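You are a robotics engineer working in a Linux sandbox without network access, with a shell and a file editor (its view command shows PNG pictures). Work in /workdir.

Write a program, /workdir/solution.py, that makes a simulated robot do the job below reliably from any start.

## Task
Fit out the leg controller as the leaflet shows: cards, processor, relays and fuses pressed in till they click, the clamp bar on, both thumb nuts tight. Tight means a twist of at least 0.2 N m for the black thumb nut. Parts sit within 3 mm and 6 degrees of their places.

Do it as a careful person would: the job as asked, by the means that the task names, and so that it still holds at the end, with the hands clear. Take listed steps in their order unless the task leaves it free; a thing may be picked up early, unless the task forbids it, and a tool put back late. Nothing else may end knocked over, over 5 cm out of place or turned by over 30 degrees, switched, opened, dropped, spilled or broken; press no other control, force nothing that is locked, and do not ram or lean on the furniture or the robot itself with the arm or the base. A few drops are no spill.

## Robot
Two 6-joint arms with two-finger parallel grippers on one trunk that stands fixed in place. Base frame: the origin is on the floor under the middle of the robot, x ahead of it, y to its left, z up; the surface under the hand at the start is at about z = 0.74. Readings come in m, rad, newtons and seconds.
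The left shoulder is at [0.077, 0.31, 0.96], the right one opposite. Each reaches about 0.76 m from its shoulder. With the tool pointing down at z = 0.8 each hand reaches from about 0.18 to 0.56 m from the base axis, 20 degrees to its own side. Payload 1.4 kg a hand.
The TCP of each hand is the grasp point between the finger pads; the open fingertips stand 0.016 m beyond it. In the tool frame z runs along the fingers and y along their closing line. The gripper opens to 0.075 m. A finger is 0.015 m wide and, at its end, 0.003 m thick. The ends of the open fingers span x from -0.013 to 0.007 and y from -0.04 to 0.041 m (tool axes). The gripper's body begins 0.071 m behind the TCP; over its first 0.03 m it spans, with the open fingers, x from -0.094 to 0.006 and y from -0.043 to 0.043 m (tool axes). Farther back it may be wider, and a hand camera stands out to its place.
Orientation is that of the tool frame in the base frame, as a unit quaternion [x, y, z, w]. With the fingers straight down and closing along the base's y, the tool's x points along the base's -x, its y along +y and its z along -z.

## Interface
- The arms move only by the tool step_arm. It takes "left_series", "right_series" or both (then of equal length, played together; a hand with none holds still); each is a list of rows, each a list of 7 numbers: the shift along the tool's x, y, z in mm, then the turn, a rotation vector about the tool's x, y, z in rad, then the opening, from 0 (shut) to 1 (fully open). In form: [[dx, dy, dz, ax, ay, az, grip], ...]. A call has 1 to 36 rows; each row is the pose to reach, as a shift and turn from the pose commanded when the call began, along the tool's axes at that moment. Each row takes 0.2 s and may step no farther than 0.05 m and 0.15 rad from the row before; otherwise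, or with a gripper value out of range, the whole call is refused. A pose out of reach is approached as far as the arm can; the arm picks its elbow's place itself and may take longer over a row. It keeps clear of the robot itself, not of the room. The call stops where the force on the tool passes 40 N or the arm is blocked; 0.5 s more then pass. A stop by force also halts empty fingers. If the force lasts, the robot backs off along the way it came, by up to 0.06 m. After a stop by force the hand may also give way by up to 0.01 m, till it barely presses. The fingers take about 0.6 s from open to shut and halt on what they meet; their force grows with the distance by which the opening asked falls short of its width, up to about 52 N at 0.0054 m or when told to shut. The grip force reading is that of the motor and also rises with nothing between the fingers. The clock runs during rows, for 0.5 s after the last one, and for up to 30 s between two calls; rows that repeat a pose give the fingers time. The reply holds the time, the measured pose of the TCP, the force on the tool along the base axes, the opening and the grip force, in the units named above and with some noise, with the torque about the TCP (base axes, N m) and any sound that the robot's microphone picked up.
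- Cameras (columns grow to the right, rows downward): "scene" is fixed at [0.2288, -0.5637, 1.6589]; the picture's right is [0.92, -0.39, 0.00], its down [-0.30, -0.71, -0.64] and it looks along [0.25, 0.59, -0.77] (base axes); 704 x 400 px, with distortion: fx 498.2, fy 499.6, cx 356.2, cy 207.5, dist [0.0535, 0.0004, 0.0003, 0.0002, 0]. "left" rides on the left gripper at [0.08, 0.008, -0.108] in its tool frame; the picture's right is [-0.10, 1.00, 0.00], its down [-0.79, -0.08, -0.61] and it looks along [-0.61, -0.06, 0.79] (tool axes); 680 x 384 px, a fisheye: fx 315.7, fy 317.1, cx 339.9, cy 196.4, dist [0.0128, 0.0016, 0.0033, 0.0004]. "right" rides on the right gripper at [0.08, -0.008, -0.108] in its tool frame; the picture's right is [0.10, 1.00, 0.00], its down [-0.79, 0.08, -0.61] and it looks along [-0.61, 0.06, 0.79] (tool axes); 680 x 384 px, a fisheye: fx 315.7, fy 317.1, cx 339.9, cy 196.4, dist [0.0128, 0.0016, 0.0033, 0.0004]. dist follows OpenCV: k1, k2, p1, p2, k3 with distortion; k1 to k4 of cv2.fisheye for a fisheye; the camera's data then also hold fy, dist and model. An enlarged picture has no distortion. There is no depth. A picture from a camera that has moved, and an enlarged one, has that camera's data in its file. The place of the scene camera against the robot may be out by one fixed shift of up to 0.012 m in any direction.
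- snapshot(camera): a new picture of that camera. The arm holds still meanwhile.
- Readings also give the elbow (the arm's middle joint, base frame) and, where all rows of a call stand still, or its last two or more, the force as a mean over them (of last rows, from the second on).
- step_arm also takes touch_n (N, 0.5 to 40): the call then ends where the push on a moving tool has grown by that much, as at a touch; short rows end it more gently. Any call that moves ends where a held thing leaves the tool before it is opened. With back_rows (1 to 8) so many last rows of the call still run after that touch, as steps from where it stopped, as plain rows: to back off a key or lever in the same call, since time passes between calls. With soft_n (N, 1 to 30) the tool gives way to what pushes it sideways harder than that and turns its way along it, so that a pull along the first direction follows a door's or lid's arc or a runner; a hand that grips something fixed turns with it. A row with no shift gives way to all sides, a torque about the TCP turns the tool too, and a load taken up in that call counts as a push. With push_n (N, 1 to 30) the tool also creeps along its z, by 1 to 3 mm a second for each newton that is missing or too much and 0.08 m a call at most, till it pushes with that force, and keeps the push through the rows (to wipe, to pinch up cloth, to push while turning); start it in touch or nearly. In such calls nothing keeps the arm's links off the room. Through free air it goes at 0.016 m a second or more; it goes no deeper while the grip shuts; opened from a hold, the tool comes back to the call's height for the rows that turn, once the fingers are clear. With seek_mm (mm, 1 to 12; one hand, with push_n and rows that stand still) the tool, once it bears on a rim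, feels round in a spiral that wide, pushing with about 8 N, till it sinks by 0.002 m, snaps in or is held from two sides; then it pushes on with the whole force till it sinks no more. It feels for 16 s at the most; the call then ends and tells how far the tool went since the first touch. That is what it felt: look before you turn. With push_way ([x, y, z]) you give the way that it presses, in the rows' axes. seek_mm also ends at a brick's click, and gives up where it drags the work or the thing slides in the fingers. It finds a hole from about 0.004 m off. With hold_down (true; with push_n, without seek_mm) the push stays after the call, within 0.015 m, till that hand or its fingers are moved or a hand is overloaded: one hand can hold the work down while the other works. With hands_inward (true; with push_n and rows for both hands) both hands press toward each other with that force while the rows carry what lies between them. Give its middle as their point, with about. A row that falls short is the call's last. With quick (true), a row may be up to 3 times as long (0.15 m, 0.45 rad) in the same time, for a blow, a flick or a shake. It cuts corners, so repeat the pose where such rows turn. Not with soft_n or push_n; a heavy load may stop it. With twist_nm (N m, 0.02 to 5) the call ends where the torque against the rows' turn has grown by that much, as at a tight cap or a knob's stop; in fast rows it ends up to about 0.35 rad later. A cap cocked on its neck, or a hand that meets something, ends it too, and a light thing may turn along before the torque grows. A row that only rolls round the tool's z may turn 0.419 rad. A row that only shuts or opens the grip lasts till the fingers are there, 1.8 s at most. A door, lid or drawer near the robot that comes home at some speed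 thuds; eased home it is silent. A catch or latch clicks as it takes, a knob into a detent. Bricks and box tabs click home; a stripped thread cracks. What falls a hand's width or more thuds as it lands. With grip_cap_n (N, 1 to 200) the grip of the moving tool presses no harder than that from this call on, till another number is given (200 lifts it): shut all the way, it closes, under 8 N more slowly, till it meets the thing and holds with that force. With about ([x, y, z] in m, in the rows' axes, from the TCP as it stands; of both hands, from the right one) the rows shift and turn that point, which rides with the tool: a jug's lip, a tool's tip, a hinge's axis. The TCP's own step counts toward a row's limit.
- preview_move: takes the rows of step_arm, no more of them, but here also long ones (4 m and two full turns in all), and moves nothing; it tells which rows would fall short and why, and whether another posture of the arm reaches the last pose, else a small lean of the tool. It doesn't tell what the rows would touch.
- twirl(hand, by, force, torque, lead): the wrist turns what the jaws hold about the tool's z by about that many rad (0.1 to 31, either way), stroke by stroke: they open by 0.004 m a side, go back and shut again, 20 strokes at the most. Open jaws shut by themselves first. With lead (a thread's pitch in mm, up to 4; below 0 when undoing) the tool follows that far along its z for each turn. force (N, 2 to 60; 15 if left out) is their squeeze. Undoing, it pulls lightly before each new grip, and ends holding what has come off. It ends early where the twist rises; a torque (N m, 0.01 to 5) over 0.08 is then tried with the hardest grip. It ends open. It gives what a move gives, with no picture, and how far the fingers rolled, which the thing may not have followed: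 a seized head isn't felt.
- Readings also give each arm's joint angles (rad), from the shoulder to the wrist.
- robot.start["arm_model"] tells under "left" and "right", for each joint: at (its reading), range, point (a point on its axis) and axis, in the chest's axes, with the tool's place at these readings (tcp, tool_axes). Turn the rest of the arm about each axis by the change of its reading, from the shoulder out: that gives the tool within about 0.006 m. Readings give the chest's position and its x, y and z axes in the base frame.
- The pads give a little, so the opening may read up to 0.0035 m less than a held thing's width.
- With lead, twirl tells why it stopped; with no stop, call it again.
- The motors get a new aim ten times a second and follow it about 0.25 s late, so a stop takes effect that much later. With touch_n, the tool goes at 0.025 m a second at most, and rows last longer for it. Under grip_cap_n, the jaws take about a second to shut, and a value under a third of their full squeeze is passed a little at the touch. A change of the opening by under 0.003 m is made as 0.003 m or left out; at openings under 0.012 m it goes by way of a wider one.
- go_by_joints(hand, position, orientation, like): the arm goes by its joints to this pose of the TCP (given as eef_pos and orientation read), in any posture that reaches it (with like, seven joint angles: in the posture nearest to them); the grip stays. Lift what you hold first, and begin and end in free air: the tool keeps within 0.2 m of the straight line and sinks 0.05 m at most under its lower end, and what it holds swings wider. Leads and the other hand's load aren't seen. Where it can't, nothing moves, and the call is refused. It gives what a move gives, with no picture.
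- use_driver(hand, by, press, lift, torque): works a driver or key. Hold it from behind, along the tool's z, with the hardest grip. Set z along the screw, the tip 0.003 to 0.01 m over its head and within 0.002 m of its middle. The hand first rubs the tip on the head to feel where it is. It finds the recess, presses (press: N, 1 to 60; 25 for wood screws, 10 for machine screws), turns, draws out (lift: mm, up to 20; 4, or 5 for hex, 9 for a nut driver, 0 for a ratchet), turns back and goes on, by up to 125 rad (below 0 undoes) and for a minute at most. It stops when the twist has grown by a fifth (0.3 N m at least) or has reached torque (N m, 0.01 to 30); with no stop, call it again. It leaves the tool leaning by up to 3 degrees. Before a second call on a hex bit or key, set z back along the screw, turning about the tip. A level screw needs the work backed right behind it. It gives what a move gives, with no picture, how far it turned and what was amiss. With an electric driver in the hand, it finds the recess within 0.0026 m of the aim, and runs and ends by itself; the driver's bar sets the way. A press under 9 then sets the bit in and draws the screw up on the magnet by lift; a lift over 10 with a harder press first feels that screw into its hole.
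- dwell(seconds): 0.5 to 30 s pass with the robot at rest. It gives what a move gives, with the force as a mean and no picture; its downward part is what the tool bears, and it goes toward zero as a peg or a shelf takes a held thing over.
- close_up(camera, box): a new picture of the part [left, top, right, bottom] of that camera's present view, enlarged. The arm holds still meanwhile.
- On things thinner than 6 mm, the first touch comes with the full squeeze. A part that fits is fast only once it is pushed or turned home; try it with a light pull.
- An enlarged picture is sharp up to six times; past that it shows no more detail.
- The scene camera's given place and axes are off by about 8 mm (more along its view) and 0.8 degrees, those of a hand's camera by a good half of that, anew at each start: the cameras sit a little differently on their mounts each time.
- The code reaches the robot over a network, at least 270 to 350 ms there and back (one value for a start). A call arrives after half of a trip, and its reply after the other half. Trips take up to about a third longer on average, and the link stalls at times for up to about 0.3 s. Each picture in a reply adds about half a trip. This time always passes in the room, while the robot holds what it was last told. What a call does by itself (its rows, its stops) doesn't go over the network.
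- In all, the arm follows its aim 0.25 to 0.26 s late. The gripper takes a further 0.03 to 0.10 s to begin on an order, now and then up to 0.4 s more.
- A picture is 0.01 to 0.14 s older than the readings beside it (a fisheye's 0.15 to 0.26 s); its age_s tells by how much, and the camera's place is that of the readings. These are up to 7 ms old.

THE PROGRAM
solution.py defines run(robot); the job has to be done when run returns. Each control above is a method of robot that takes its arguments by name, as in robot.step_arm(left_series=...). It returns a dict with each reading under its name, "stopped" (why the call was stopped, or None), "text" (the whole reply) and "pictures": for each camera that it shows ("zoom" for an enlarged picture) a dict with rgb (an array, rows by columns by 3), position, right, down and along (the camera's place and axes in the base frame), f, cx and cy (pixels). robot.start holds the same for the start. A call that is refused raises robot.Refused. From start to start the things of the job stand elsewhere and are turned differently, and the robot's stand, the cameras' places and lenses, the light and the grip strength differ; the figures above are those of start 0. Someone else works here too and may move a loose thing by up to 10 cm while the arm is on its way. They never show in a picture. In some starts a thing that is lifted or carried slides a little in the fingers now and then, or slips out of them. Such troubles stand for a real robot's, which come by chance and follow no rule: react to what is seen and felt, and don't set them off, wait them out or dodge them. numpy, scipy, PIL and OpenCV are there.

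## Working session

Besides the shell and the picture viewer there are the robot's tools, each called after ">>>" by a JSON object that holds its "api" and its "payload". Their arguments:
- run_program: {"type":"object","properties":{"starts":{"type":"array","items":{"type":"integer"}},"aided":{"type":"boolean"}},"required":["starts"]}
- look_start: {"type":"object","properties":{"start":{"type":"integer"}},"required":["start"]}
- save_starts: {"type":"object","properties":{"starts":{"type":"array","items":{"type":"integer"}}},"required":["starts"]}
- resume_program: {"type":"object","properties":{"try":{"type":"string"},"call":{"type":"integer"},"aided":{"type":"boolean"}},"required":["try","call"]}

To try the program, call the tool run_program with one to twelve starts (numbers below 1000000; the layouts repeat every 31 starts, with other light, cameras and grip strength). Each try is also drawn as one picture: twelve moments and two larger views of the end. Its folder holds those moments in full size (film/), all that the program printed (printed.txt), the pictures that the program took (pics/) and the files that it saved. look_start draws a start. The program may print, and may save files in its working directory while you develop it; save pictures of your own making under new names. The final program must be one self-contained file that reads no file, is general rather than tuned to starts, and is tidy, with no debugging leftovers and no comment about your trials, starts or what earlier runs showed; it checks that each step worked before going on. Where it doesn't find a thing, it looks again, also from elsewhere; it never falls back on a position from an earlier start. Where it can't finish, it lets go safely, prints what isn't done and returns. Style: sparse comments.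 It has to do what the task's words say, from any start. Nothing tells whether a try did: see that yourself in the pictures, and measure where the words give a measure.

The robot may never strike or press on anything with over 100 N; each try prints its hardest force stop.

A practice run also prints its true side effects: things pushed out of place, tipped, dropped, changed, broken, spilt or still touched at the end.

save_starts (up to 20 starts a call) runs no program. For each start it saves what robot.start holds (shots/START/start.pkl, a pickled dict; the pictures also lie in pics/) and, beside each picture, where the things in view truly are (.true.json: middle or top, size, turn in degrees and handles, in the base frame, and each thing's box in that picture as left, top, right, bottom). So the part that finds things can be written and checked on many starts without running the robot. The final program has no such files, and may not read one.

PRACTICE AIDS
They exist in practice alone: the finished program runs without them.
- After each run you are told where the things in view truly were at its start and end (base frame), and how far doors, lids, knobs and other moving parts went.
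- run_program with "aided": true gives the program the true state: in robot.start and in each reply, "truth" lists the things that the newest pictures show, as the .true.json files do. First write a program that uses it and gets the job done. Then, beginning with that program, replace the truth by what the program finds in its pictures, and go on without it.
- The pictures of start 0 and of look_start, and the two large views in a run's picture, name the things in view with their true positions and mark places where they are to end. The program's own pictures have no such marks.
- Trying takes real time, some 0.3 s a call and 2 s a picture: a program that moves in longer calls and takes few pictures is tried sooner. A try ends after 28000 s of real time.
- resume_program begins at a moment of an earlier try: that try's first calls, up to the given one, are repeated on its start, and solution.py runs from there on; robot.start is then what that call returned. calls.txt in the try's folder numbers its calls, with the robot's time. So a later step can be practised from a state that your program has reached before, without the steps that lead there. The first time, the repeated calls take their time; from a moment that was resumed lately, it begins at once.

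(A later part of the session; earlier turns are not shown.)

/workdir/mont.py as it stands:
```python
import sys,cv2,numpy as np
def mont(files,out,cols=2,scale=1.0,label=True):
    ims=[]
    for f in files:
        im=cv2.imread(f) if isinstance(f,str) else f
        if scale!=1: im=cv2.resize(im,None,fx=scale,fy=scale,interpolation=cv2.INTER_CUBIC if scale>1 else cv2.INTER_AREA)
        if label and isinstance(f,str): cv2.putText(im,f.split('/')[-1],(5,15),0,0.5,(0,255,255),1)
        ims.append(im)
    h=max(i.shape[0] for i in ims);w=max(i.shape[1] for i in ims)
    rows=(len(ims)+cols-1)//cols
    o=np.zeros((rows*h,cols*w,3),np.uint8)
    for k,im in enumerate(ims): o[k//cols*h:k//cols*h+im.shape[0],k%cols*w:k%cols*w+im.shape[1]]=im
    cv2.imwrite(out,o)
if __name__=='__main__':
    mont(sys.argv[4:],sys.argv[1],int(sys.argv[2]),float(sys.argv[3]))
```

>>> {"api": "run_program", "payload": {"starts": [0]}}

```text
start 0: the program ran to its end; ended at 47 s after 42 calls; force stops 0; side effects: none; picture: runs/004_start0/film.png
truly, at the start (base frame, m): leg controller chassis middle [0.47, 0.054, 0.785], turned 34.0 degrees; orange clamp bar middle [0.538, 0.33, 0.763], turned -90.0 degrees; purple motor card middle [0.472, 0.412, 0.775], turned -90.0 degrees; purple motor card middle [0.472, 0.356, 0.775], turned -90.0 degrees; purple motor card middle [0.503, 0.297, 0.765], turned 102.0 degrees; purple motor card middle [0.433, 0.219, 0.756], turned 62.0 degrees; yellow blade fuse middle [0.637, -0.267, 0.756], turned 0.0 degrees; green blade fuse middle [0.447, -0.171, 0.755], turned 55.0 degrees; orange blade fuse middle [0.599, -0.318, 0.755], turned 21.0 degrees; red blade fuse middle [0.508, -0.223, 0.755], turned 148.0 degrees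; blue power relay middle [0.409, -0.282, 0.751], turned 71.0 degrees; blue power relay middle [0.43, -0.372, 0.751], turned -57.0 degrees; red processor module middle [0.556, -0.156, 0.764], turned -90.0 degrees; black thumb nut middle [0.646, 0.341, 0.747], turned -87.0 degrees; black thumb nut middle [0.582, 0.403, 0.758], turned 71.0 degrees; motor card board middle [0.53, 0.33, 0.753], turned -90.0 degrees
truly, at the end (base frame, m): leg controller chassis middle [0.47, 0.054, 0.785], turned 34.0 degrees; orange clamp bar middle [0.538, 0.33, 0.763], turned -90.0 degrees; purple motor card middle [0.472, 0.412, 0.775], turned -90.0 degrees; purple motor card middle [0.472, 0.356, 0.775], turned -90.0 degrees; purple motor card middle [0.503, 0.297, 0.765], turned 102.0 degrees; purple motor card middle [0.433, 0.219, 0.756], turned 62.0 degrees; yellow blade fuse middle [0.637, -0.267, 0.756], turned 0.0 degrees; green blade fuse middle [0.447, -0.171, 0.755], turned 55.0 degrees; orange blade fuse middle [0.599, -0.318, 0.755], turned 21.0 degrees; red blade fuse middle [0.508, -0.223, 0.755], turned 148.0 degrees; blue power relay middle [0.409, -0.282, 0.751], turned 71.0 degrees; blue power relay middle [0.43, -0.372, 0.751], turned -57.0 degrees; red processor module middle [0.556, -0.156, 0.764], turned -90.0 degrees; black thumb nut middle [0.646, 0.341, 0.747], turned -87.0 degrees; black thumb nut middle [0.582, 0.403, 0.758], turned 71.0 degrees; fuse and relay board middle [0.53, -0.228, 0.753], turned -90.0 degrees
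[0.1 0.5 0.1] [1.0, 0.6, -1.0] None []
n 1 real 0.23 err [-1.  -1.7 -2.7] [0.1 0.5 0. ] [-3.1, -1.2, -2.3] None []
n 1 real 0.23 err [-0.7 -0.8 -2.7] [0.1 0.5 0.1] [-0.8, -0.4, -0.6] None []
n 1 real 0.23 err [-1.2 -0.8 -3.1] [0.1 0.5 0.1] [-3.9, -0.8, -1.5] None []
n 1 real 0.39 err [-1.  -2.2 -2.1] [ 0.1  0.5 -0.1] [-1.1, 0.0, -2.5] None []
n 4 real 0.36 err [-2.3 -1.6  2.7] [0.1 0.3 0.1] [-5.5, -2.3, -1.5] None []
0.8168764114379883 taken dict_keys(['stopped', 'text', 'taken', 'pictures'])
0.8934681415557861 1.75 times; it has an f, cx and cy of its own
right hand would fall short: row 1 (row 1: joint 4 at its end (1 is at the shoulder); short by 0.125 m and 0.0 rad; no clear posture reaches the last pose from here)
n 1 real 0.33 err [-0.4 -1.2  1.6] [ 0.2 -0.1  0. ] [-0.5, 0.0, 0.8] None []
clock: 43.8
left_eef_pos: [0.2707, 0.4504, 0.9646]
left_orientation: [-0.001, 1.0, 0.003, -0.003]
left_contact_force: [-0.4, -0.1, -1.0]
left_mean force: [0.17, 0.09, 0.06]
left_wrist_torque: [0.01, 0.0, 0.01]
left_finger_gap: 0.0751
left_grasp_force: 0.1
left_joint angles: [-0.527, 0.093, 0.0, 1.791, 1.26, 1.58, -0.525]
left_elbow: [0.0981, 0.3221, 1.223]
right_eef_pos: [0.4496, -0.2012, 0.8516]
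right_orientation: [0.0, 1.0, 0.002, 0.001]
right_contact_force: [-0.5, 0.0, 0.8]
right_mean force: [-0.42, -0.48, -0.16]
right_wrist_torque: [0.02, 0.01, 0.01]
right_finger_gap: 0.0
right_grasp_force: 37.6
right_joint angles: [0.223, 0.747, 0.0, 1.309, 1.082, 1.567, 0.223]
right_elbow: [0.2549, -0.2561, 1.1537]
right joints allow a turn about the tool's z of: [1.745, -2.269]
chest position: [0.0, 0.0, 0.9601]
chest axes: [[1.0, 0.0, 0.0], [0.0, 1.0, 0.0], [0.0, 0.0, 1.0]]
clock: 46.7
left_eef_pos: [0.2707, 0.4504, 0.9646]
left_orientation: [-0.001, 1.0, 0.003, -0.003]
left_contact_force: [-0.3, -0.4, 0.5]
left_mean force: [0.18, 0.04, -0.03]
left_wrist_torque: [0.01, -0.01, -0.01]
left_finger_gap: 0.0751
left_grasp_force: 0.1
left_joint angles: [-0.527, 0.093, 0.0, 1.791, 1.26, 1.58, -0.525]
left_elbow: [0.0981, 0.3221, 1.223]
right_eef_pos: [0.4496, -0.2011, 0.8516]
right_orientation: [0.0, 1.0, 0.002, 0.001]
right_contact_force: [-0.5, -0.4, 0.2]
right_mean force: [-0.77, -0.19, 0.07]
right_wrist_torque: [-0.06, 0.0, 0.01]
right_finger_gap: 0.0
right_grasp_force: 38.8
right_joint angles: [0.223, 0.747, 0.0, 1.309, 1.082, 1.567, 0.223]
right_elbow: [0.2549, -0.2561, 1.1537]
chest position: [0.0, 0.0, 0.9601]
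chest axes: [[1.0, 0.0, 0.0], [0.0, 1.0, 0.0], [0.0, 0.0, 1.0]]
```

```bash
cd /workdir; head -70 runs/004_start0/printed.txt; ls runs/004_start0/pics;  python3 mont.py tmp/a.png 2 1 runs/004_start0/pics/00[1-8]_*.png
```

```text
/workdir/runs/004_start0 2 True
mm 0.06654238700866699
n 10 real 0.6 err [-1.4 -0.2 -0.3] [0.  0.2 0.1] [-5.3, -0.2, -2.2] None []
clock: 2.8
left_eef_pos: [0.2707, 0.4504, 0.9646]
left_orientation: [-0.001, 1.0, 0.003, -0.003]
left_contact_force: [0.0, -0.2, 1.1]
left_wrist_torque: [0.02, 0.01, -0.02]
left_finger_gap: 0.0751
left_grasp_force: 0.1
left_joint angles: [-0.527, 0.093, 0.0, 1.791, 1.26, 1.58, -0.525]
left_elbow: [0.0991, 0.3218, 1.2228]
right_eef_pos: [0.3986, -0.2502, 0.8997]
right_orientation: [-0.001, 1.0, 0.0, -0.002]
right_contact_force: [-5.3, -0.2, -2.2]
right_wrist_torque: [0.01, 0.05, 0.05]
right_finger_gap: 0.0751
right_grasp_force: 0.0
right_joint angles: [0.129, 0.475, 0.0, 1.557, 1.114, 1.569, 0.126]
right_elbow: [0.199, -0.2821, 1.1949]
right joints allow a turn about the tool's z of: [1.92, -2.269]
chest position: [0.0, 0.0, 0.9601]
chest axes: [[1.0, 0.0, 0.0], [0.0, 1.0, 0.0], [0.0, 0.0, 1.0]]
dict_keys(['stopped', 'text', 'clock', 'left_eef_pos', 'left_orientation', 'left_contact_force', 'left_wrist_torque', 'left_finger_gap', 'left_grasp_force', 'left_joint angles', 'left_elbow', 'right_eef_pos', 'right_orientation', 'right_contact_force', 'right_wrist_torque', 'right_finger_gap', 'right_grasp_force', 'right_joint angles', 'right_elbow', "right joints allow a turn about the tool's z of", 'chest position', 'chest axes', 'pictures'])
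n 1 real 0.24 err [-1.5 -0.1 -0.2] [0.1 0.2 0.2] [-1.6, -0.6, 0.0] None []
n 1 real 0.22 err [-2.5  0.  -0.2] [0.1 0.2 0.2] [-1.6, -0.8, -1.2] None []
n 1 real 0.42 err [-1.3  0.  -0.3] [0.1 0.1 0.1] [-2.8, -0.1, -0.7] None []
n 1 real 0.22 err [-0.9  0.   0.2] [ 0.2 -0.1  0. ] [-0.1, 0.1, -0.3] None []
n 1 real 0.24 err [-0.4  0.   0.7] [ 0.1 -0.1  0. ] [-1.9, -0.5, -0.2] None []
n 1 real 0.24 err [-1.3  0.   0.7] [ 0.1 -0.1  0. ] [-2.2, -0.9, -0.7] None []
n 1 real 0.25 err [-1.  0.  1.] [ 0.1 -0.1  0. ] [-1.7, -1.2, -0.8] None []
n 1 real 0.42 err [-0.8  0.3  0.6] [ 0.1 -0.2  0. ] [-3.2, -0.6, -0.9] None []
n 1 real 0.25 err [-0.7  0.   0.6] [ 0.1 -0.2  0. ] [-1.2, 0.0, -0.4] None []
n 1 real 0.26 err [1.2 0.  0.7] [ 0.1 -0.2  0. ] [0.8, 0.8, 0.2] None []
n 1 real 0.25 err [ 1.2  0.4 -0.7] [0.1 0.1 0.1] [1.2, 0.5, 0.1] None []
n 1 real 0.25 err [ 0.7  0.1 -1. ] [0.1 0.3 0.1] [2.7, 0.7, 0.0] None []
n 1 real 0.42 err [ 0.6  0.  -0.4] [0.1 0.3 0.1] [2.8, -0.7, 0.1] None []
n 1 real 0.24 err [ 0.1 -0.3 -0.6] [0.1 0.3 0.1] [3.2, 0.1, 0.7] None []
n 1 real 0.27 err [ 0.1  0.  -0.9] [0.1 0.3 0.1] [2.1, 1.1, 0.7] None []
n 1 real 0.24 err [ 0.1 -0.8 -0.8] [0.1 0.3 0. ] [1.4, 0.7, -0.2] None []
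n 1 real 0.23 err [ 0.2 -0.6 -1. ] [0.1 0.3 0.1] [2.0, 0.1, -0.6] None []
n 1 real 0.39 err [ 0.  -1.3 -0.9] [0.1 0.3 0.1] [2.1, -0.1, -0.1] None []
n 1 real 0.24 err [-0.2 -0.9 -0.9] [0.1 0.3 0.1] [0.2, -0.2, -0.4] None []
n 1 real 0.23 err [-0.9 -0.1 -0.6] [0.1 0.3 0.1] [5.2, -0.1, 0.2] None []
n 1 real 0.23 err [-1.4 -0.5 -1.2] [0.1 0.5 0.1] [-3.7, -1.7, -0.9] None []
n 1 real 0.28 err [-1.5 -0.8 -1.1] [0.1 0.3 0.1] [0.6, -0.2, -0.7] None []
n 1 real 0.4 err [-1.8 -1.1 -1. ] [0.1 0.3 0.1] [-1.4, -0.4, -0.2] None []
n 1 real 0.23 err [-1.8 -1.1 -1. ] [0.1 0.3 0.1] [-0.6, -0.2, 0.4] None []
n 1 real 0.24 err [-1.7 -1.  -0.6] [0.1 0.3 0.1] [0.0, -0.6, -0.6] None []
n 1 real 0.23 err [-1.6 -1.  -1.7] [0.1 0.3 0.1] [-0.9, -0.5, -1.1] None []
n 1 real 0.22 err [-1.7 -0.9 -2. ] [0.1 0.3 0.1] [-0.3, 0.7, -2.0] None []
n 1 real 0.39 err [-1.3 -0.6 -2.4] [0.1 0.3 0.1] [-0.3, 0.0, -0.5] None []
n 1 real 0.24 err [-1.8 -1.2 -2.9] [0.1 0.5 0.1] [1.0, 0.6, -1.0] None []
n 1 real 0.23 err [-1.  -1.7 -2.7] [0.1 0.5 0. ] [-3.1, -1.2, -2.3] None []
n 1 real 0.23 err [-0.7 -0.8 -2.7] [0.1 0.5 0.1] [-0.8, -0.4, -0.6] None []
n 1 real 0.23 err [-1.2 -0.8 -3.1] [0.1 0.5 0.1] [-3.9, -0.8, -1.5] None []
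n 1 real 0.39 err [-1.  -2.2 -2.1] [ 0.1  0.5 -0.1] [-1.1, 0.0, -2.5] None []
n 4 real 0.36 err [-2.3 -1.6  2.7] [0.1 0.3 0.1] [-5.5, -2.3, -1.5] None []
0.8168764114379883 taken dict_keys(['stopped', 'text', 'taken', 'pictures'])
0.8934681415557861 1.75 times; it has an f, cx and cy of its own
right hand would fall short: row 1 (row 1: joint 4 at its end (1 is at the shoulder); short by 0.125 m and 0.0 rad; no clear posture reaches the last pose from here)
n 1 real 0.33 err [-0.4 -1.2  1.6] [ 0.2 -0.1  0. ] [-0.5, 0.0, 0.8] None []
clock: 43.8
left_eef_pos: [0.2707, 0.4504, 0.9646]
left_orientation: [-0.001, 1.0, 0.003, -0.003]
left_contact_force: [-0.4, -0.1, -1.0]
left_mean force: [0.17, 0.09, 0.06]
left_wrist_torque: [0.01, 0.0, 0.01]
left_finger_gap: 0.0751
left_grasp_force: 0.1
000_left.json
000_left.png
000_right.json
000_right.png
000_scene.json
000_scene.png
043_right.json
043_right.png
044_zoom.json
044_zoom.png
048_right.json
048_right.png
049_zoom.json
049_zoom.png[ WARN:0@0.011] global loadsave.cpp:275 findDecoder imread_('runs/004_start0/pics/00[1-8]_*.png'): can't open/read file: check file path/integrity
Traceback (most recent call last):
  File "/workdir/mont.py", line 15, in <module>
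    mont(sys.argv[4:],sys.argv[1],int(sys.argv[2]),float(sys.argv[3]))
    ~~~~^^^^^^^^^^^^^^^^^^^^^^^^^^^^^^^^^^^^^^^^^^^^^^^^^^^^^^^^^^^^^^
  File "/workdir/mont.py", line 9, in mont
    h=max(i.shape[0] for i in ims);w=max(i.shape[1] for i in ims)
  File "/workdir/mont.py", line 9, in <genexpr>
    h=max(i.shape[0] for i in ims);w=max(i.shape[1] for i in ims)
          ^^^^^^^
AttributeError: 'NoneType' object has no attribute 'shape'
```

View /workdir/tmp/a.png

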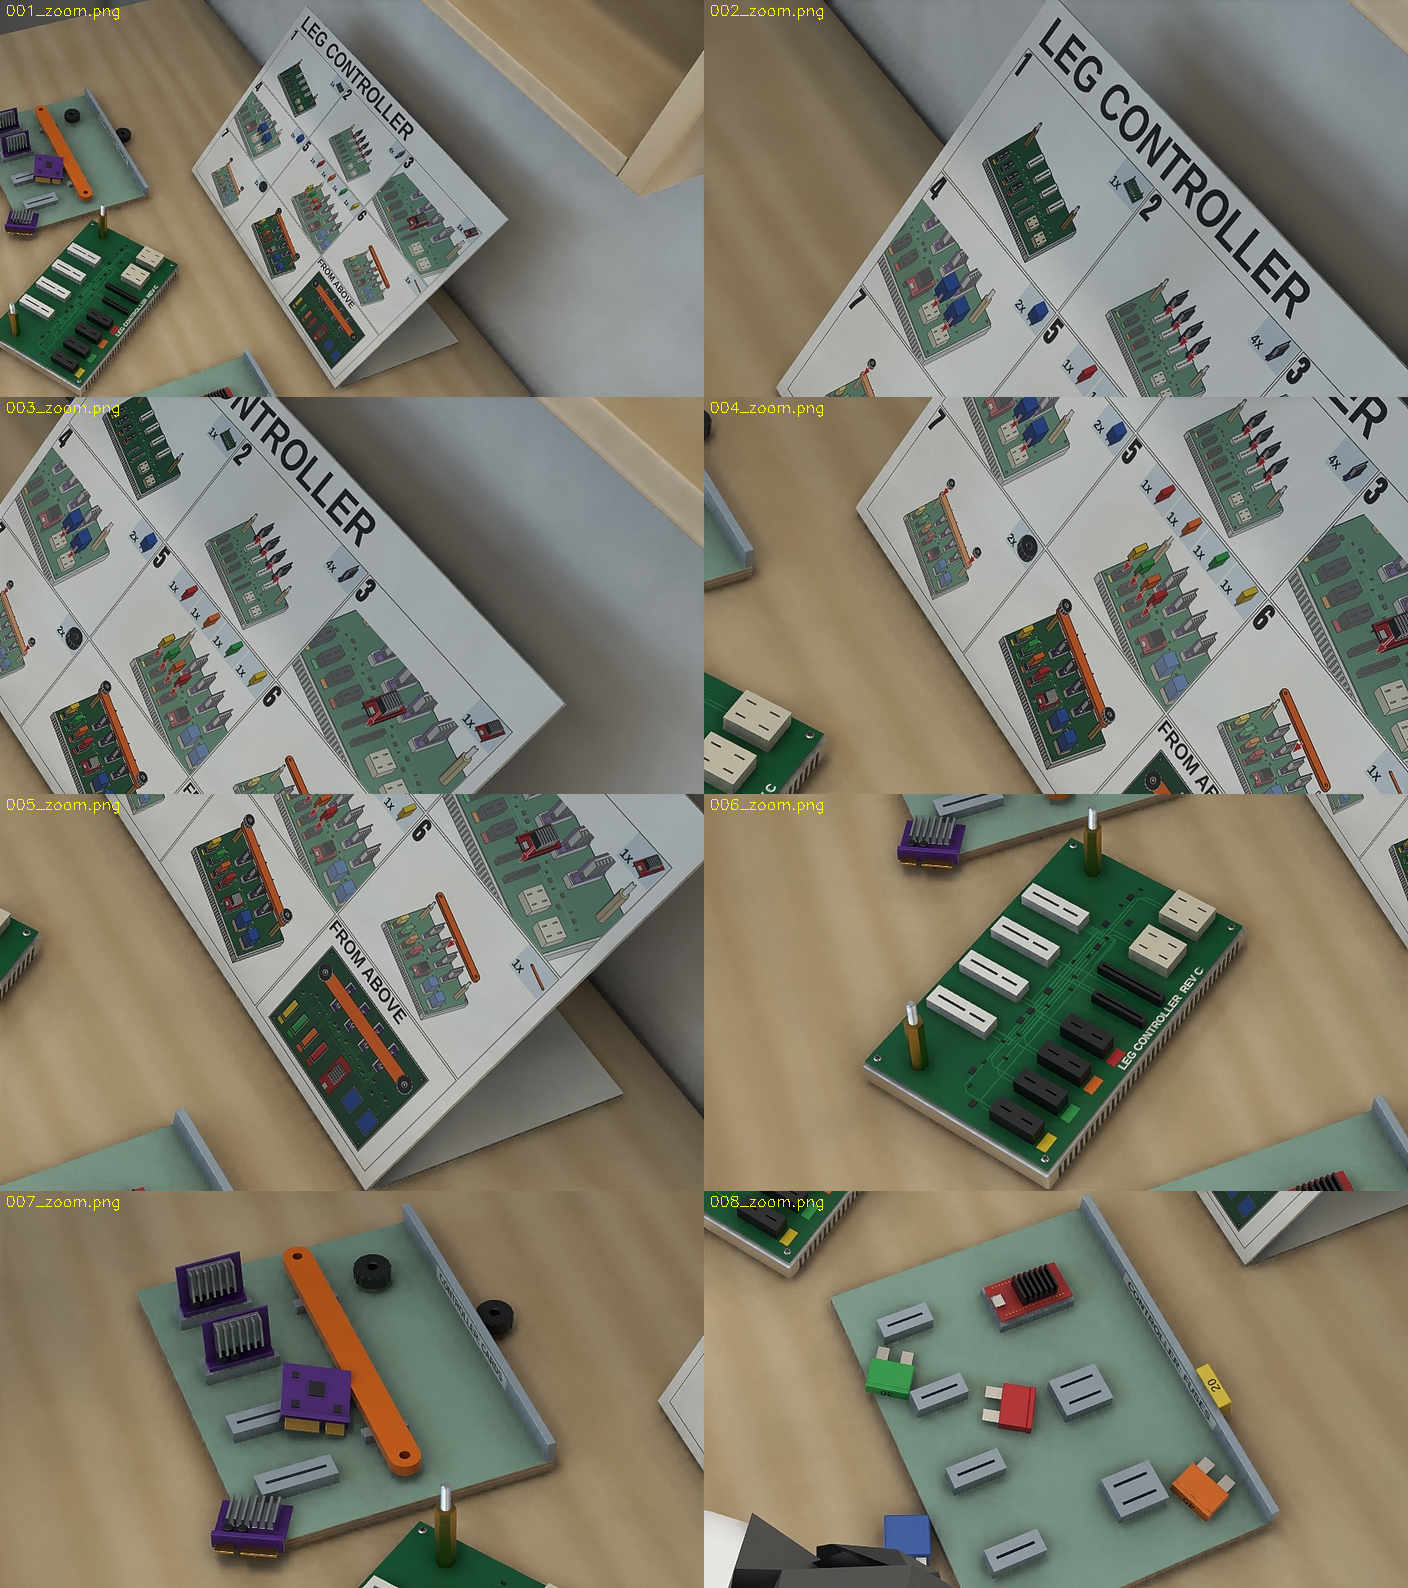

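```bash
cd /workdir; python3 mont.py tmp/a.png 2 1 runs/004_start0/pics/04*.png; cat runs/004_start0/pics/04[34]*.json
```

```text
{"position": [0.3692, -0.2093, 0.9609], "right": [-0.0986, 0.9951, 0.0028], "down": [0.79, 0.0766, 0.6084], "along": [0.6052, 0.0622, -0.7936], "f": 315.7, "cx": 339.9, "cy": 196.4, "fy": 317.1, "dist": [0.0128, 0.0016, 0.0033, 0.0004], "model": "fisheye", "age_s": 0.207}{"position": [0.3692, -0.2092, 0.961], "right": [-0.0986, 0.9951, 0.0028], "down": [0.7899, 0.0766, 0.6085], "along": [0.6053, 0.0622, -0.7936], "f": 551.1, "cx": 339.6, "cy": 349.2, "age_s": 0.198}
```

View /workdir/tmp/a.png

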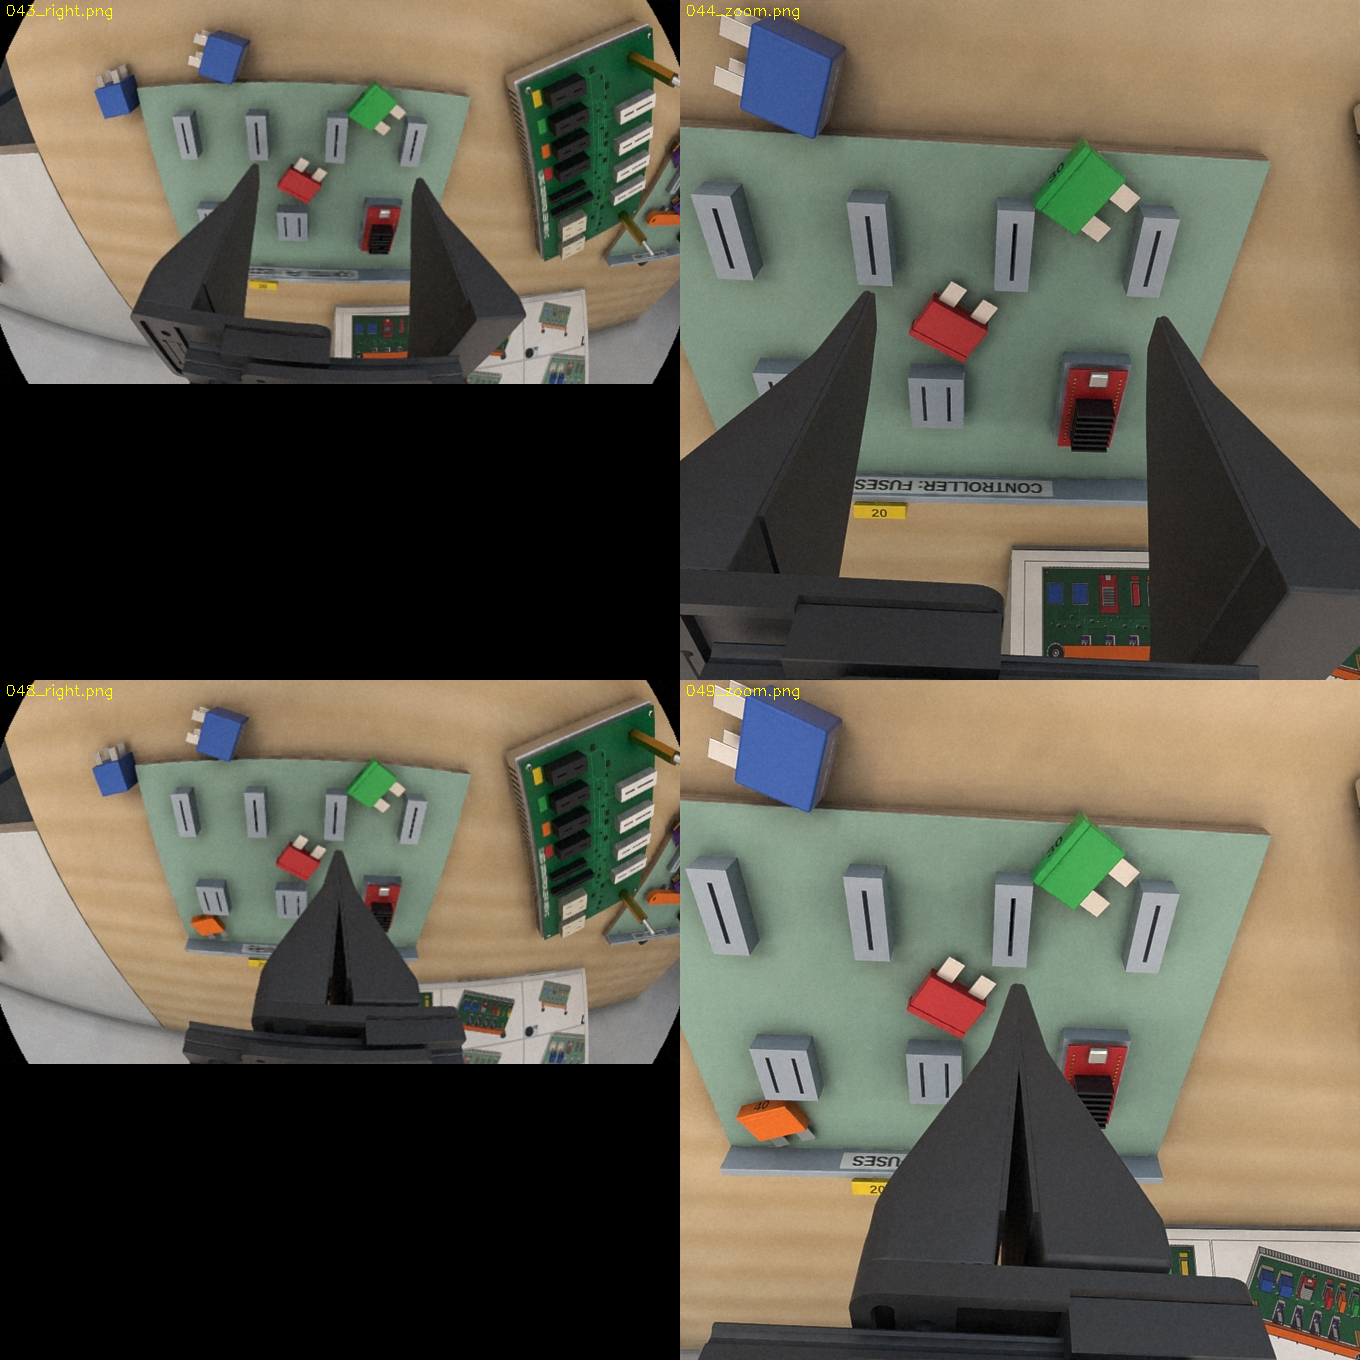

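```bash
cd /workdir; df -h . /tmp; tail -12 runs/004_start0/calls.txt; python3 --version; which gcc cc; python3 -c "import matplotlib; print(matplotlib.__version__)"; pip list 2>/dev/null | head -30; lscpu | grep -E "Model name|MHz|Flags" | cut -c1-300
```

```text
Filesystem      Size  Used Avail Use% Mounted on
/dev/vda        252G  1.5G   80G   2% /
/dev/vda        252G  1.5G   80G   2% /
31 35.8 s step_arm
32 36.9 s step_arm
33 38.0 s step_arm
34 39.0 s step_arm
35 40.7 s step_arm
36 41.1 s snapshot
37 41.7 s close_up
38 42.2 s preview_move
39 43.8 s step_arm
40 44.1 s snapshot
41 44.7 s close_up
42 46.7 s dwell
Python 3.13.15which: no gcc in (/usr/local/sbin:/usr/local/bin:/usr/sbin:/usr/bin:/sbin:/bin)
which: no cc in (/usr/local/sbin:/usr/local/bin:/usr/sbin:/usr/bin:/sbin:/bin)
Traceback (most recent call last):
  File "<string>", line 1, in <module>
    import matplotlib; print(matplotlib.__version__)
    ^^^^^^^^^^^^^^^^^
ModuleNotFoundError: No module named 'matplotlib'
bash: lscpu: command not found
```

```bash
mkdir -p /workdir/src /workdir/dev; cd /workdir; cat > src/10_geom.py <<'E'
import itertools
import math

import cv2
import numpy as np
from scipy.spatial.transform import Rotation

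# Lengths are in mm throughout; poses are 4 x 4 matrices.

DEG = math.pi / 180
EX, EY, EZ = np.eye(3)


def unit(v):
    v = np.asarray(v, float)
    return v / (np.linalg.norm(v, axis=-1, keepdims=True) + 1e-12)


def norm(v):
    return float(np.linalg.norm(v))


def rot(w):
    return cv2.Rodrigues(np.asarray(w, float))[0]


def rotvec(R):
    return Rotation.from_matrix(R).as_rotvec()


def angle(Ra, Rb):
    return math.acos(max(-1.0, min(1.0, (float((Ra * Rb).sum()) - 1) / 2)))


def pose(R=None, p=(0, 0, 0)):
    T = np.eye(4)
    if R is not None:
        T[:3, :3] = R
    T[:3, 3] = p
    return T


def inv(T):
    return pose(T[:3, :3].T, -T[:3, :3].T @ T[:3, 3])


def apply(T, pts):
    return np.asarray(pts, float) @ T[:3, :3].T + T[:3, 3]


def shifted(T, d):
    return pose(T[:3, :3], T[:3, 3] + d)


def turned(T, w, about):
    R = rot(w)
    return pose(R @ T[:3, :3], R @ (T[:3, 3] - about) + about)


def between(A, B, s):
    w = rotvec(A[:3, :3].T @ B[:3, :3])
    return pose(A[:3, :3] @ rot(w * s), A[:3, 3] + (B[:3, 3] - A[:3, 3]) * s)


def yaw_of(T):
    return math.atan2(T[1, 0], T[0, 0])


def wrap(a):
    return (a + math.pi) % (2 * math.pi) - math.pi


def frame(z, y):
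    z = unit(z)
    y = unit(y - z * np.dot(y, z))
    return np.column_stack([np.cross(y, z), y, z])


# ---------------------------------------------------------------- kinematics

ARM_BASE = {'left': np.array([60., 300., 960.]), 'right': np.array([60., -300., 960.])}
SHOULDER, UPPER, FORE, ELBOW_BEND, WRIST = 20.0, 264.0, 252.3, 0.2402, 74.0
TCP_IN_WRIST = np.array([44.0, 0.0, 166.3])
Q_LOW = np.array([-2.4, -1.536, 0.035, -1.536, -1.536, -2.059])
Q_HIGH = np.array([2.4, 2.059, 2.75, 1.536, 1.536, 2.059])


def ik_many(hand, R, p):
    """Joint angles for n tool poses, and how far (rad) each stays from the arm's limits."""
    W = p - R @ TCP_IN_WRIST - ARM_BASE[hand]
    az = np.arctan2(W[:, 1], W[:, 0])
    c, s = np.cos(az), np.sin(az)
    x, z = R[:, :, 0], R[:, :, 2]
    zr, zn = z[:, 0] * c + z[:, 1] * s, z[:, 1] * c - z[:, 0] * s
    pitch = np.arctan2(zr, z[:, 2]) % (2 * math.pi)
    pitch = np.where(pitch > 5.5, pitch - 2 * math.pi, pitch)
    sp, cp = np.sin(pitch), np.cos(pitch)
    x0 = np.column_stack([cp * c, cp * s, -sp])
    roll = np.arctan2((np.cross(x0, x) * z).sum(1), (x0 * x).sum(1))
    r = np.hypot(W[:, 0], W[:, 1]) - WRIST * sp - SHOULDER
    h = W[:, 2] - WRIST * cp
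    d = np.hypot(r, h)
    bend = np.arccos(np.clip((d * d - UPPER ** 2 - FORE ** 2) / (2 * UPPER * FORE), -1, 1))
    q2 = np.arctan2(r, h) - np.arctan2(FORE * np.sin(bend), UPPER + FORE * np.cos(bend))
    q3 = bend + ELBOW_BEND
    q = np.column_stack([az, q2, q3, pitch - q2 - q3, np.arcsin(np.clip(zn, -1, 1)), roll])
    margin = np.minimum(q - Q_LOW, Q_HIGH - q).min(1)
    return q, np.minimum(margin, (UPPER + FORE - d - 4) / 80)


def ik(hand, T):
    q, margin = ik_many(hand, T[None, :3, :3], T[None, :3, 3])
    return q[0], float(margin[0])


def fk(hand, q):
    """The tool's pose, and each joint's point and axis."""
    radial = np.array([math.cos(q[0]), math.sin(q[0]), 0])
    side = np.array([-radial[1], radial[0], 0])

    def along(a):
        return radial * math.sin(a) + EZ * math.cos(a)

    shoulder = ARM_BASE[hand] + SHOULDER * radial
    elbow = shoulder + UPPER * along(q[1])
    wrist = elbow + FORE * along(q[1] + q[2] - ELBOW_BEND)
    d = along(q[1] + q[2] + q[3])
    centre = wrist + WRIST * d
    z = d * math.cos(q[4]) + side * math.sin(q[4])
    x0 = along(q[1] + q[2] + q[3] + math.pi / 2)
    y0 = side * math.cos(q[4]) - d * math.sin(q[4])
    c, s = math.cos(q[5]), math.sin(q[5])
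    R = np.column_stack([x0 * c + y0 * s, y0 * c - x0 * s, z])
    points = np.array([ARM_BASE[hand], shoulder, elbow, wrist, centre, centre])
    return pose(R, centre + R @ TCP_IN_WRIST), points, np.array([EZ, side, side, side, -x0, z])


def jacobian(hand, q):
    T, points, axes = fk(hand, q)
    return np.vstack([np.cross(axes, T[:3, 3] - points).T, axes.T])
E
cat > build.py <<'E'
import sys,glob
def build(main=None,out='solution.py',only=None):
    s=''
    for f in sorted(glob.glob('/workdir/src/*.py')):
        s+=open(f).read().rstrip('\n')+'\n\n\n'
    s=s.rstrip('\n')+'\n'
    open('/workdir/sol.py','w').write(s)
    if main:
        s+='\n\n'+open('/workdir/dev/rec.py').read()+'\n\n'+open(main).read()
    if out: open('/workdir/'+out,'w').write(s)
if __name__=='__main__':
    a=sys.argv[1] if len(sys.argv)>1 else 'lib'
    if a=='lib': build(None,None)
    elif a=='final': build()
    else: build(a)
E
python3 build.py; python3 -c "
from sol import *
import pickle
np.set_printoptions(precision=3,suppress=True,linewidth=150)
for i in [0,5,8,22]:
  s=pickle.load(open(f'shots/{i}/start.pkl','rb'))
  for h in ['left','right']:
    T=pose(Rotation.from_quat(s[h+'_orientation']).as_matrix(),np.array(s[h+'_eef_pos'])*1000)
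    q,m=ik(h,T); print(h,q,m,s[h+'_joint angles'],np.abs(fk(h,q)[0]-T).max())
    p=s['pictures'][h]; C=pose(np.column_stack([p['right'],p['down'],p['along']]),p['position']*1000); print((inv(T)@C)[:3].ravel())
q=np.array([.3,.5,1.2,.4,.6,-1.]);T=fk('left',q)[0];print(ik('left',T))
J=jacobian('left',q)
for k in range(6):
    T2=fk('left',q+1e-5*np.eye(6)[k])[0]; print(np.r_[T2[:3,3]-T[:3,3],rotvec(T2[:3,:3]@T[:3,:3].T)]/1e-5-J[:,k])
"
```

```text
left [0.529 0.093 1.79  1.26  0.008 0.527] 0.27552023096503175 [-0.527, 0.093, 0.0, 1.791, 1.26, 1.58, -0.525] 1.1368683772161603e-13
[  -0.098   -0.787   -0.609   79.032    0.995   -0.078   -0.059    8.405   -0.001   -0.612    0.791 -107.68 ]
right [-0.626  0.07   1.608  1.455 -0.013 -0.622] 0.08149808734039188 [-0.627, 0.07, 0.0, 1.607, 1.454, 1.583, -0.623] 1.1368683772161603e-13
[   0.099   -0.787   -0.609   79.274    0.995    0.078    0.06    -7.649    0.      -0.612    0.791 -108.194]
left [-0.33   0.303  1.534  1.295 -0.007 -0.33 ] 0.24149555587840932 [0.332, 0.304, 0.0, 1.532, 1.295, 1.564, 0.33] 5.684341886080802e-14
[  -0.097   -0.788   -0.608   80.946    0.995   -0.077   -0.059    6.932   -0.      -0.611    0.792 -107.126]
right [-0.486  0.088  1.661  1.384 -0.009 -0.484] 0.15198341262841764 [-0.487, 0.087, 0.0, 1.662, 1.384, 1.58, -0.485] 2.2737367544323206e-13
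[   0.097   -0.788   -0.608   80.752    0.995    0.077    0.059   -8.061    0.      -0.611    0.791 -108.336]
left [0.536 0.092 1.791 1.258 0.009 0.532] 0.2784794338295482 [-0.536, 0.091, 0.0, 1.792, 1.255, 1.58, -0.532] 1.1368683772161603e-13
[  -0.099   -0.786   -0.611   81.303    0.995   -0.079   -0.06     7.284   -0.001   -0.613    0.79  -107.222]
right [0.5   0.216 1.437 1.486 0.008 0.498] 0.0497141861563104 [0.501, 0.215, 0.0, 1.438, 1.487, 1.564, 0.499] 2.2737367544323206e-13
[   0.096   -0.786   -0.61    80.934    0.995    0.077    0.058   -7.869    0.002   -0.613    0.79  -108.605]
left [-0.514  0.227  1.632  1.28  -0.003 -0.514] 0.25578814951722983 [0.515, 0.229, 0.0, 1.63, 1.281, 1.569, 0.515] 1.1368683772161603e-13
[  -0.098   -0.787   -0.609   79.3      0.995   -0.078   -0.059    6.37    -0.001   -0.612    0.791 -107.626]
right [0.477 0.172 1.459 1.501 0.006 0.474] 0.035081388627485 [0.476, 0.173, 0.0, 1.457, 1.503, 1.564, 0.475] 2.2737367544323206e-13
[   0.095   -0.789   -0.608   79.088    0.995    0.076    0.058   -8.302    0.001   -0.61     0.792 -108.366]
(array([ 0.3,  0.5,  1.2,  0.4,  0.6, -1. ]), 0.6786103329381824)
[-0.003 -0.001  0.     0.    -0.    -0.   ]
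[-0.003 -0.001 -0.001  0.    -0.     0.   ]
[-0.002 -0.001  0.001 -0.    -0.    -0.   ]
[-0.001 -0.     0.001 -0.    -0.    -0.   ]
[-0.001 -0.001  0.     0.    -0.     0.   ]
[-0.  0.  0. -0. -0.  0.]
```

```bash
cd /workdir; cat > dev/rec.py <<'E'
import pickle as _pk, time as _time, os as _os
np.set_printoptions(precision=2, suppress=True, linewidth=170)
class Rec:
    def __init__(s, robot, pics=True):
        s.robot = robot; s.start = robot.start; s.Refused = robot.Refused
        s.f = open('log.pk', 'wb'); s.n = 0; s.pics = pics
        s.put('start', {}, robot.start)
    def put(s, name, k, r):
        r = dict(r)
        P = {}
        for c, p in (r.get('pictures') or {}).items():
            p = dict(p)
            rgb = p.pop('rgb')
            if s.pics: p['png'] = cv2.imencode('.jpg', rgb[..., ::-1], [cv2.IMWRITE_JPEG_QUALITY, 98, cv2.IMWRITE_JPEG_SAMPLING_FACTOR, cv2.IMWRITE_JPEG_SAMPLING_FACTOR_444])[1]
            P[c] = p
        r['pictures'] = P
        _pk.dump((s.n, name, k, r), s.f); s.f.flush()
    def note(s, k, **r):
        _pk.dump((s.n, 'note', k, r), s.f); s.f.flush()
    def __getattr__(s, name):
        fn = getattr(s.robot, name)
        def call(**k):
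            r = fn(**k); s.n += 1
            s.put(name, k, r)
            return r
        return call
def rpose(r, h):
    return pose(Rotation.from_quat(r[h + '_orientation']).as_matrix(), np.array(r[h + '_eef_pos']) * 1000)
E
cat > dev/simple.py <<'E'
DOWN = np.diag([-1., 1, -1])
class Simple:
    def __init__(s, robot):
        s.robot = robot; s.r = robot.start
        s.cmd = {h: rpose(s.r, h) for h in ARM_BASE}
        s.grip = {h: min(1., s.r[h + '_finger_gap'] / .075) for h in ARM_BASE}
        s.cam = {}
        for h in ARM_BASE:
            s.cam[h] = pose(np.array([[.098 * (1 if h == 'right' else -1), -.787, -.609], [.995, .078 * (1 if h == 'right' else -1), .06 * (1 if h == 'right' else -1)], [0, -.612, .791]]), [80, -8 * (1 if h == 'right' else -1), -108])
    def path(s, h, Ts, **k):
        C = s.cmd[h]
        rows = [list((inv(C) @ T)[:3, 3]) + list(rotvec(C[:3, :3].T @ T[:3, :3])) + [s.grip[h]] for T in Ts]
        s.r = s.robot.step_arm(**{h + '_series': rows}, **k)
        s.cmd[h] = Ts[-1]
        if s.r['stopped']: print('stopped', s.r['stopped'])
        return s.r
    def go(s, h, T, grip=None, step=30, **k):
        if grip is not None: s.grip[h] = grip
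        C = s.cmd[h]
        n = int(max(norm(T[:3, 3] - C[:3, 3]) / step, angle(T[:3, :3], C[:3, :3]) / .12)) + 1
        return s.path(h, [between(C, T, (i + 1) / n) for i in range(n)], **k)
    def joint(s, h, T):
        q0, q1 = ik(h, s.cmd[h])[0], ik(h, T)[0]
        Ts = [fk(h, q0 + (q1 - q0) * t)[0] for t in np.linspace(0, 1, 200)]
        out = [s.cmd[h]]
        for t in Ts:
            if norm(t[:3, 3] - out[-1][:3, 3]) > 30 or angle(t[:3, :3], out[-1][:3, :3]) > .11: out.append(t)
        out = out[1:] + [T]
        for i in range(0, len(out), 36): s.path(h, out[i:i + 36])
    def zoom(s, h, target, half=60):
        C = rpose(s.r, h) @ s.cam[h]
        v = apply(inv(C), target); th = math.atan2(math.hypot(v[0], v[1]), v[2])
        uv = np.array([340, 196.4]) + 316 * th * unit(v[:2])
        uv = np.clip(uv, half, [680 - half, 384 - half])
        return s.robot.close_up(camera=h, box=[int(uv[0] - half), int(uv[1] - half), int(uv[0] + half), int(uv[1] + half)])
    def viewpose(s, h, target, d, az, el, off=20):
        """camera at direction az, el from target"""
        back = np.array([math.cos(az) * math.cos(el), math.sin(az) * math.cos(el), math.sin(el)])
        best = None
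        ray = s.cam[h][:3, :3] @ np.array([0, -math.sin(off * DEG), math.cos(off * DEG)])
        A = frame(ray, EY)
        for a in np.arange(0, 360, 10) * DEG:
            R = frame(-back, np.array([.3, .9, .1])) @ rot(EZ * a) @ A.T
            T = pose(R, target + back * d - R @ s.cam[h][:3, 3])
            q, m = ik(h, T)
            pts = apply(T, [[0, 40, 16], [0, -40, 16], [-94, 50, -71], [-94, -50, -71], [100, 20, -108], [100, -20, -108], [-90, 0, -240]])
            if m > .06 and pts[:, 2].min() > 845 and pts[:, 0].max() < 640:
                sc = min(m, .3) - .3 * abs(q[5])
                if best is None or sc > best[0]: best = sc, T
        return best and best[1]
E
cat dev/simple.py > dev/m1.py; cat >> dev/m1.py <<'E'
def run(robot):
    robot = Rec(robot); S = Simple(robot)
    T = {t['name'] + str(i): np.array(t['centre']) * 1000 for i, t in enumerate(robot.start['truth'])}
    ch = [v for k, v in T.items() if 'chassis' in k][0] - EZ * 15
    park = {h: pose(DOWN @ rot(EZ * sg * .8), [230, sg * 480, 980]) for h, sg in (('left', 1), ('right', -1))}
    for h in park: S.joint(h, park[h])
    for h in park:
        for g in (1, .5, .2, 0, 1):
            S.go(h, park[h], g)
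            robot.close_up(camera=h, box=[150, 4, 530, 384])
    for h, sg in (('left', 1), ('right', -1)):
        for az, el, d in [(180, 85, 260), (180, 60, 230), (180 - sg * 60, 55, 230), (180 - sg * 90, 60, 230), (180 + sg * 45, 60, 230), (180, 45, 280), (180 - sg * 45, 40, 280)]:
            V = S.viewpose(h, ch, d, az * DEG, el * DEG)
            print(h, az, el, V is not None)
            if V is None: continue
            S.joint(h, V)
            robot.snapshot(camera=h)
            S.zoom(h, ch, 150)
        S.joint(h, park[h])
    for k, p in T.items():
        if 'chassis' in k or 'board' in k: continue
        h = 'left' if ('card' in k or 'nut' in k or 'bar' in k) else 'right'
        n = 0
        for az, el, d in [(180, 85, 230), (130, 55, 230), (230, 55, 230), (180, 60, 230), (180, 45, 260)]:
            V = S.viewpose(h, p, d, az * DEG, el * DEG)
            if V is None or n >= 3: continue
            n += 1
            S.joint(h, V)
            robot.note(k)
            S.zoom(h, p, 160 if 'bar' in k else 70)
E
python3 build.py dev/m1.py
```

```text
(no output)
```

>>> {"api": "run_program", "payload": {"starts": [0,18], "aided": true}}

```text
start 0: the program ran to its end; ended at 227 s after 130 calls; force stops 0; side effects: none; picture: runs/005_start0/film.png
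truly, at the start (base frame, m): leg controller chassis middle [0.47, 0.054, 0.785], turned 34.0 degrees; orange clamp bar middle [0.538, 0.33, 0.763], turned -90.0 degrees; purple motor card middle [0.472, 0.412, 0.775], turned -90.0 degrees; purple motor card middle [0.472, 0.356, 0.775], turned -90.0 degrees; purple motor card middle [0.503, 0.297, 0.765], turned 102.0 degrees; purple motor card middle [0.433, 0.219, 0.756], turned 62.0 degrees; yellow blade fuse middle [0.637, -0.267, 0.756], turned 0.0 degrees; green blade fuse middle [0.447, -0.171, 0.755], turned 55.0 degrees; orange blade fuse middle [0.599, -0.318, 0.755], turned 21.0 degrees; red blade fuse middle [0.508, -0.223, 0.755], turned 148.0 degrees; blue power relay middle [0.409, -0.282, 0.751], turned 71.0 degrees; blue power relay middle [0.43, -0.372, 0.751], turned -57.0 degrees; red processor module middle [0.556, -0.156, 0.764], turned -90.0 degrees; black thumb nut middle [0.646, 0.341, 0.747], turned -87.0 degrees; black thumb nut middle [0.582, 0.403, 0.758], turned 71.0 degrees; motor card board middle [0.53, 0.33, 0.753], turned -90.0 degrees
truly, at the end (base frame, m): leg controller chassis middle [0.47, 0.054, 0.785], turned 34.0 degrees; orange clamp bar middle [0.538, 0.33, 0.763], turned -90.0 degrees; purple motor card middle [0.472, 0.412, 0.775], turned -90.0 degrees; purple motor card middle [0.472, 0.356, 0.775], turned -90.0 degrees; purple motor card middle [0.503, 0.297, 0.765], turned 102.0 degrees; purple motor card middle [0.433, 0.219, 0.756], turned 62.0 degrees; yellow blade fuse middle [0.637, -0.267, 0.756], turned 0.0 degrees; green blade fuse middle [0.447, -0.171, 0.755], turned 55.0 degrees; orange blade fuse middle [0.599, -0.318, 0.755], turned 21.0 degrees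; red blade fuse middle [0.508, -0.223, 0.755], turned 148.0 degrees; blue power relay middle [0.409, -0.282, 0.751], turned 71.0 degrees; blue power relay middle [0.43, -0.372, 0.751], turned -57.0 degrees; red processor module middle [0.556, -0.156, 0.764], turned -90.0 degrees; black thumb nut middle [0.646, 0.341, 0.747], turned -87.0 degrees; black thumb nut middle [0.582, 0.403, 0.758], turned 71.0 degrees; fuse and relay board middle [0.53, -0.228, 0.753], turned -90.0 degrees
left 180 85 True
left 180 60 True
left 120 55 True
left 90 60 True
left 225 60 True
left 180 45 True
left 135 40 True
right 180 85 True
right 180 60 True
right 240 55 True
right 270 60 True
right 135 60 True
right 180 45 True
right 225 40 True

start 18: the program ran to its end; ended at 252 s after 137 calls; force stops 0; side effects: none; picture: runs/005_start18/film.png
truly, at the start (base frame, m): leg controller chassis middle [0.52, 0.05, 0.785], turned -90.0 degrees; orange clamp bar middle [0.538, 0.33, 0.763], turned -90.0 degrees; purple motor card middle [0.472, 0.411, 0.775], turned -90.0 degrees; purple motor card middle [0.472, 0.355, 0.775], turned -90.0 degrees; purple motor card middle [0.472, 0.299, 0.775], turned -90.0 degrees; purple motor card middle [0.49, 0.206, 0.754], turned -81.0 degrees; yellow blade fuse middle [0.526, -0.346, 0.755], turned -5.0 degrees; green blade fuse middle [0.44, -0.111, 0.755], turned 158.0 degrees; orange blade fuse middle [0.606, -0.226, 0.755], turned 12.0 degrees; red blade fuse middle [0.435, -0.178, 0.755], turned 118.0 degrees; blue power relay middle [0.589, -0.345, 0.762], turned -83.0 degrees; blue power relay middle [0.564, -0.277, 0.762], turned 1.0 degrees; red processor module middle [0.491, -0.088, 0.753], turned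 80.0 degrees; black thumb nut middle [0.42, 0.449, 0.749], turned 160.0 degrees; black thumb nut middle [0.592, 0.247, 0.758], turned -105.0 degrees; motor card board middle [0.53, 0.33, 0.753], turned -90.0 degrees
truly, at the end (base frame, m): leg controller chassis middle [0.52, 0.05, 0.785], turned -90.0 degrees; orange clamp bar middle [0.538, 0.33, 0.763], turned -90.0 degrees; purple motor card middle [0.472, 0.411, 0.775], turned -90.0 degrees; purple motor card middle [0.472, 0.355, 0.775], turned -90.0 degrees; purple motor card middle [0.472, 0.299, 0.775], turned -90.0 degrees; purple motor card middle [0.49, 0.206, 0.754], turned -81.0 degrees; yellow blade fuse middle [0.526, -0.346, 0.755], turned -5.0 degrees; green blade fuse middle [0.44, -0.111, 0.755], turned 158.0 degrees; orange blade fuse middle [0.606, -0.226, 0.755], turned 12.0 degrees; red blade fuse middle [0.435, -0.178, 0.755], turned 118.0 degrees; blue power relay middle [0.589, -0.345, 0.762], turned -83.0 degrees; blue power relay middle [0.564, -0.277, 0.762], turned 1.0 degrees; red processor module middle [0.491, -0.088, 0.753], turned 80.0 degrees; black thumb nut middle [0.42, 0.449, 0.749], turned 160.0 degrees; black thumb nut middle [0.592, 0.247, 0.758], turned -105.0 degrees; motor card board middle [0.53, 0.33, 0.753], turned -90.0 degrees
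left 180 85 True
left 180 60 True
left 120 55 True
left 90 60 True
left 225 60 True
left 180 45 True
left 135 40 True
right 180 85 True
right 180 60 True
right 240 55 True
right 270 60 True
right 135 60 False
right 180 45 True
right 225 40 True
```

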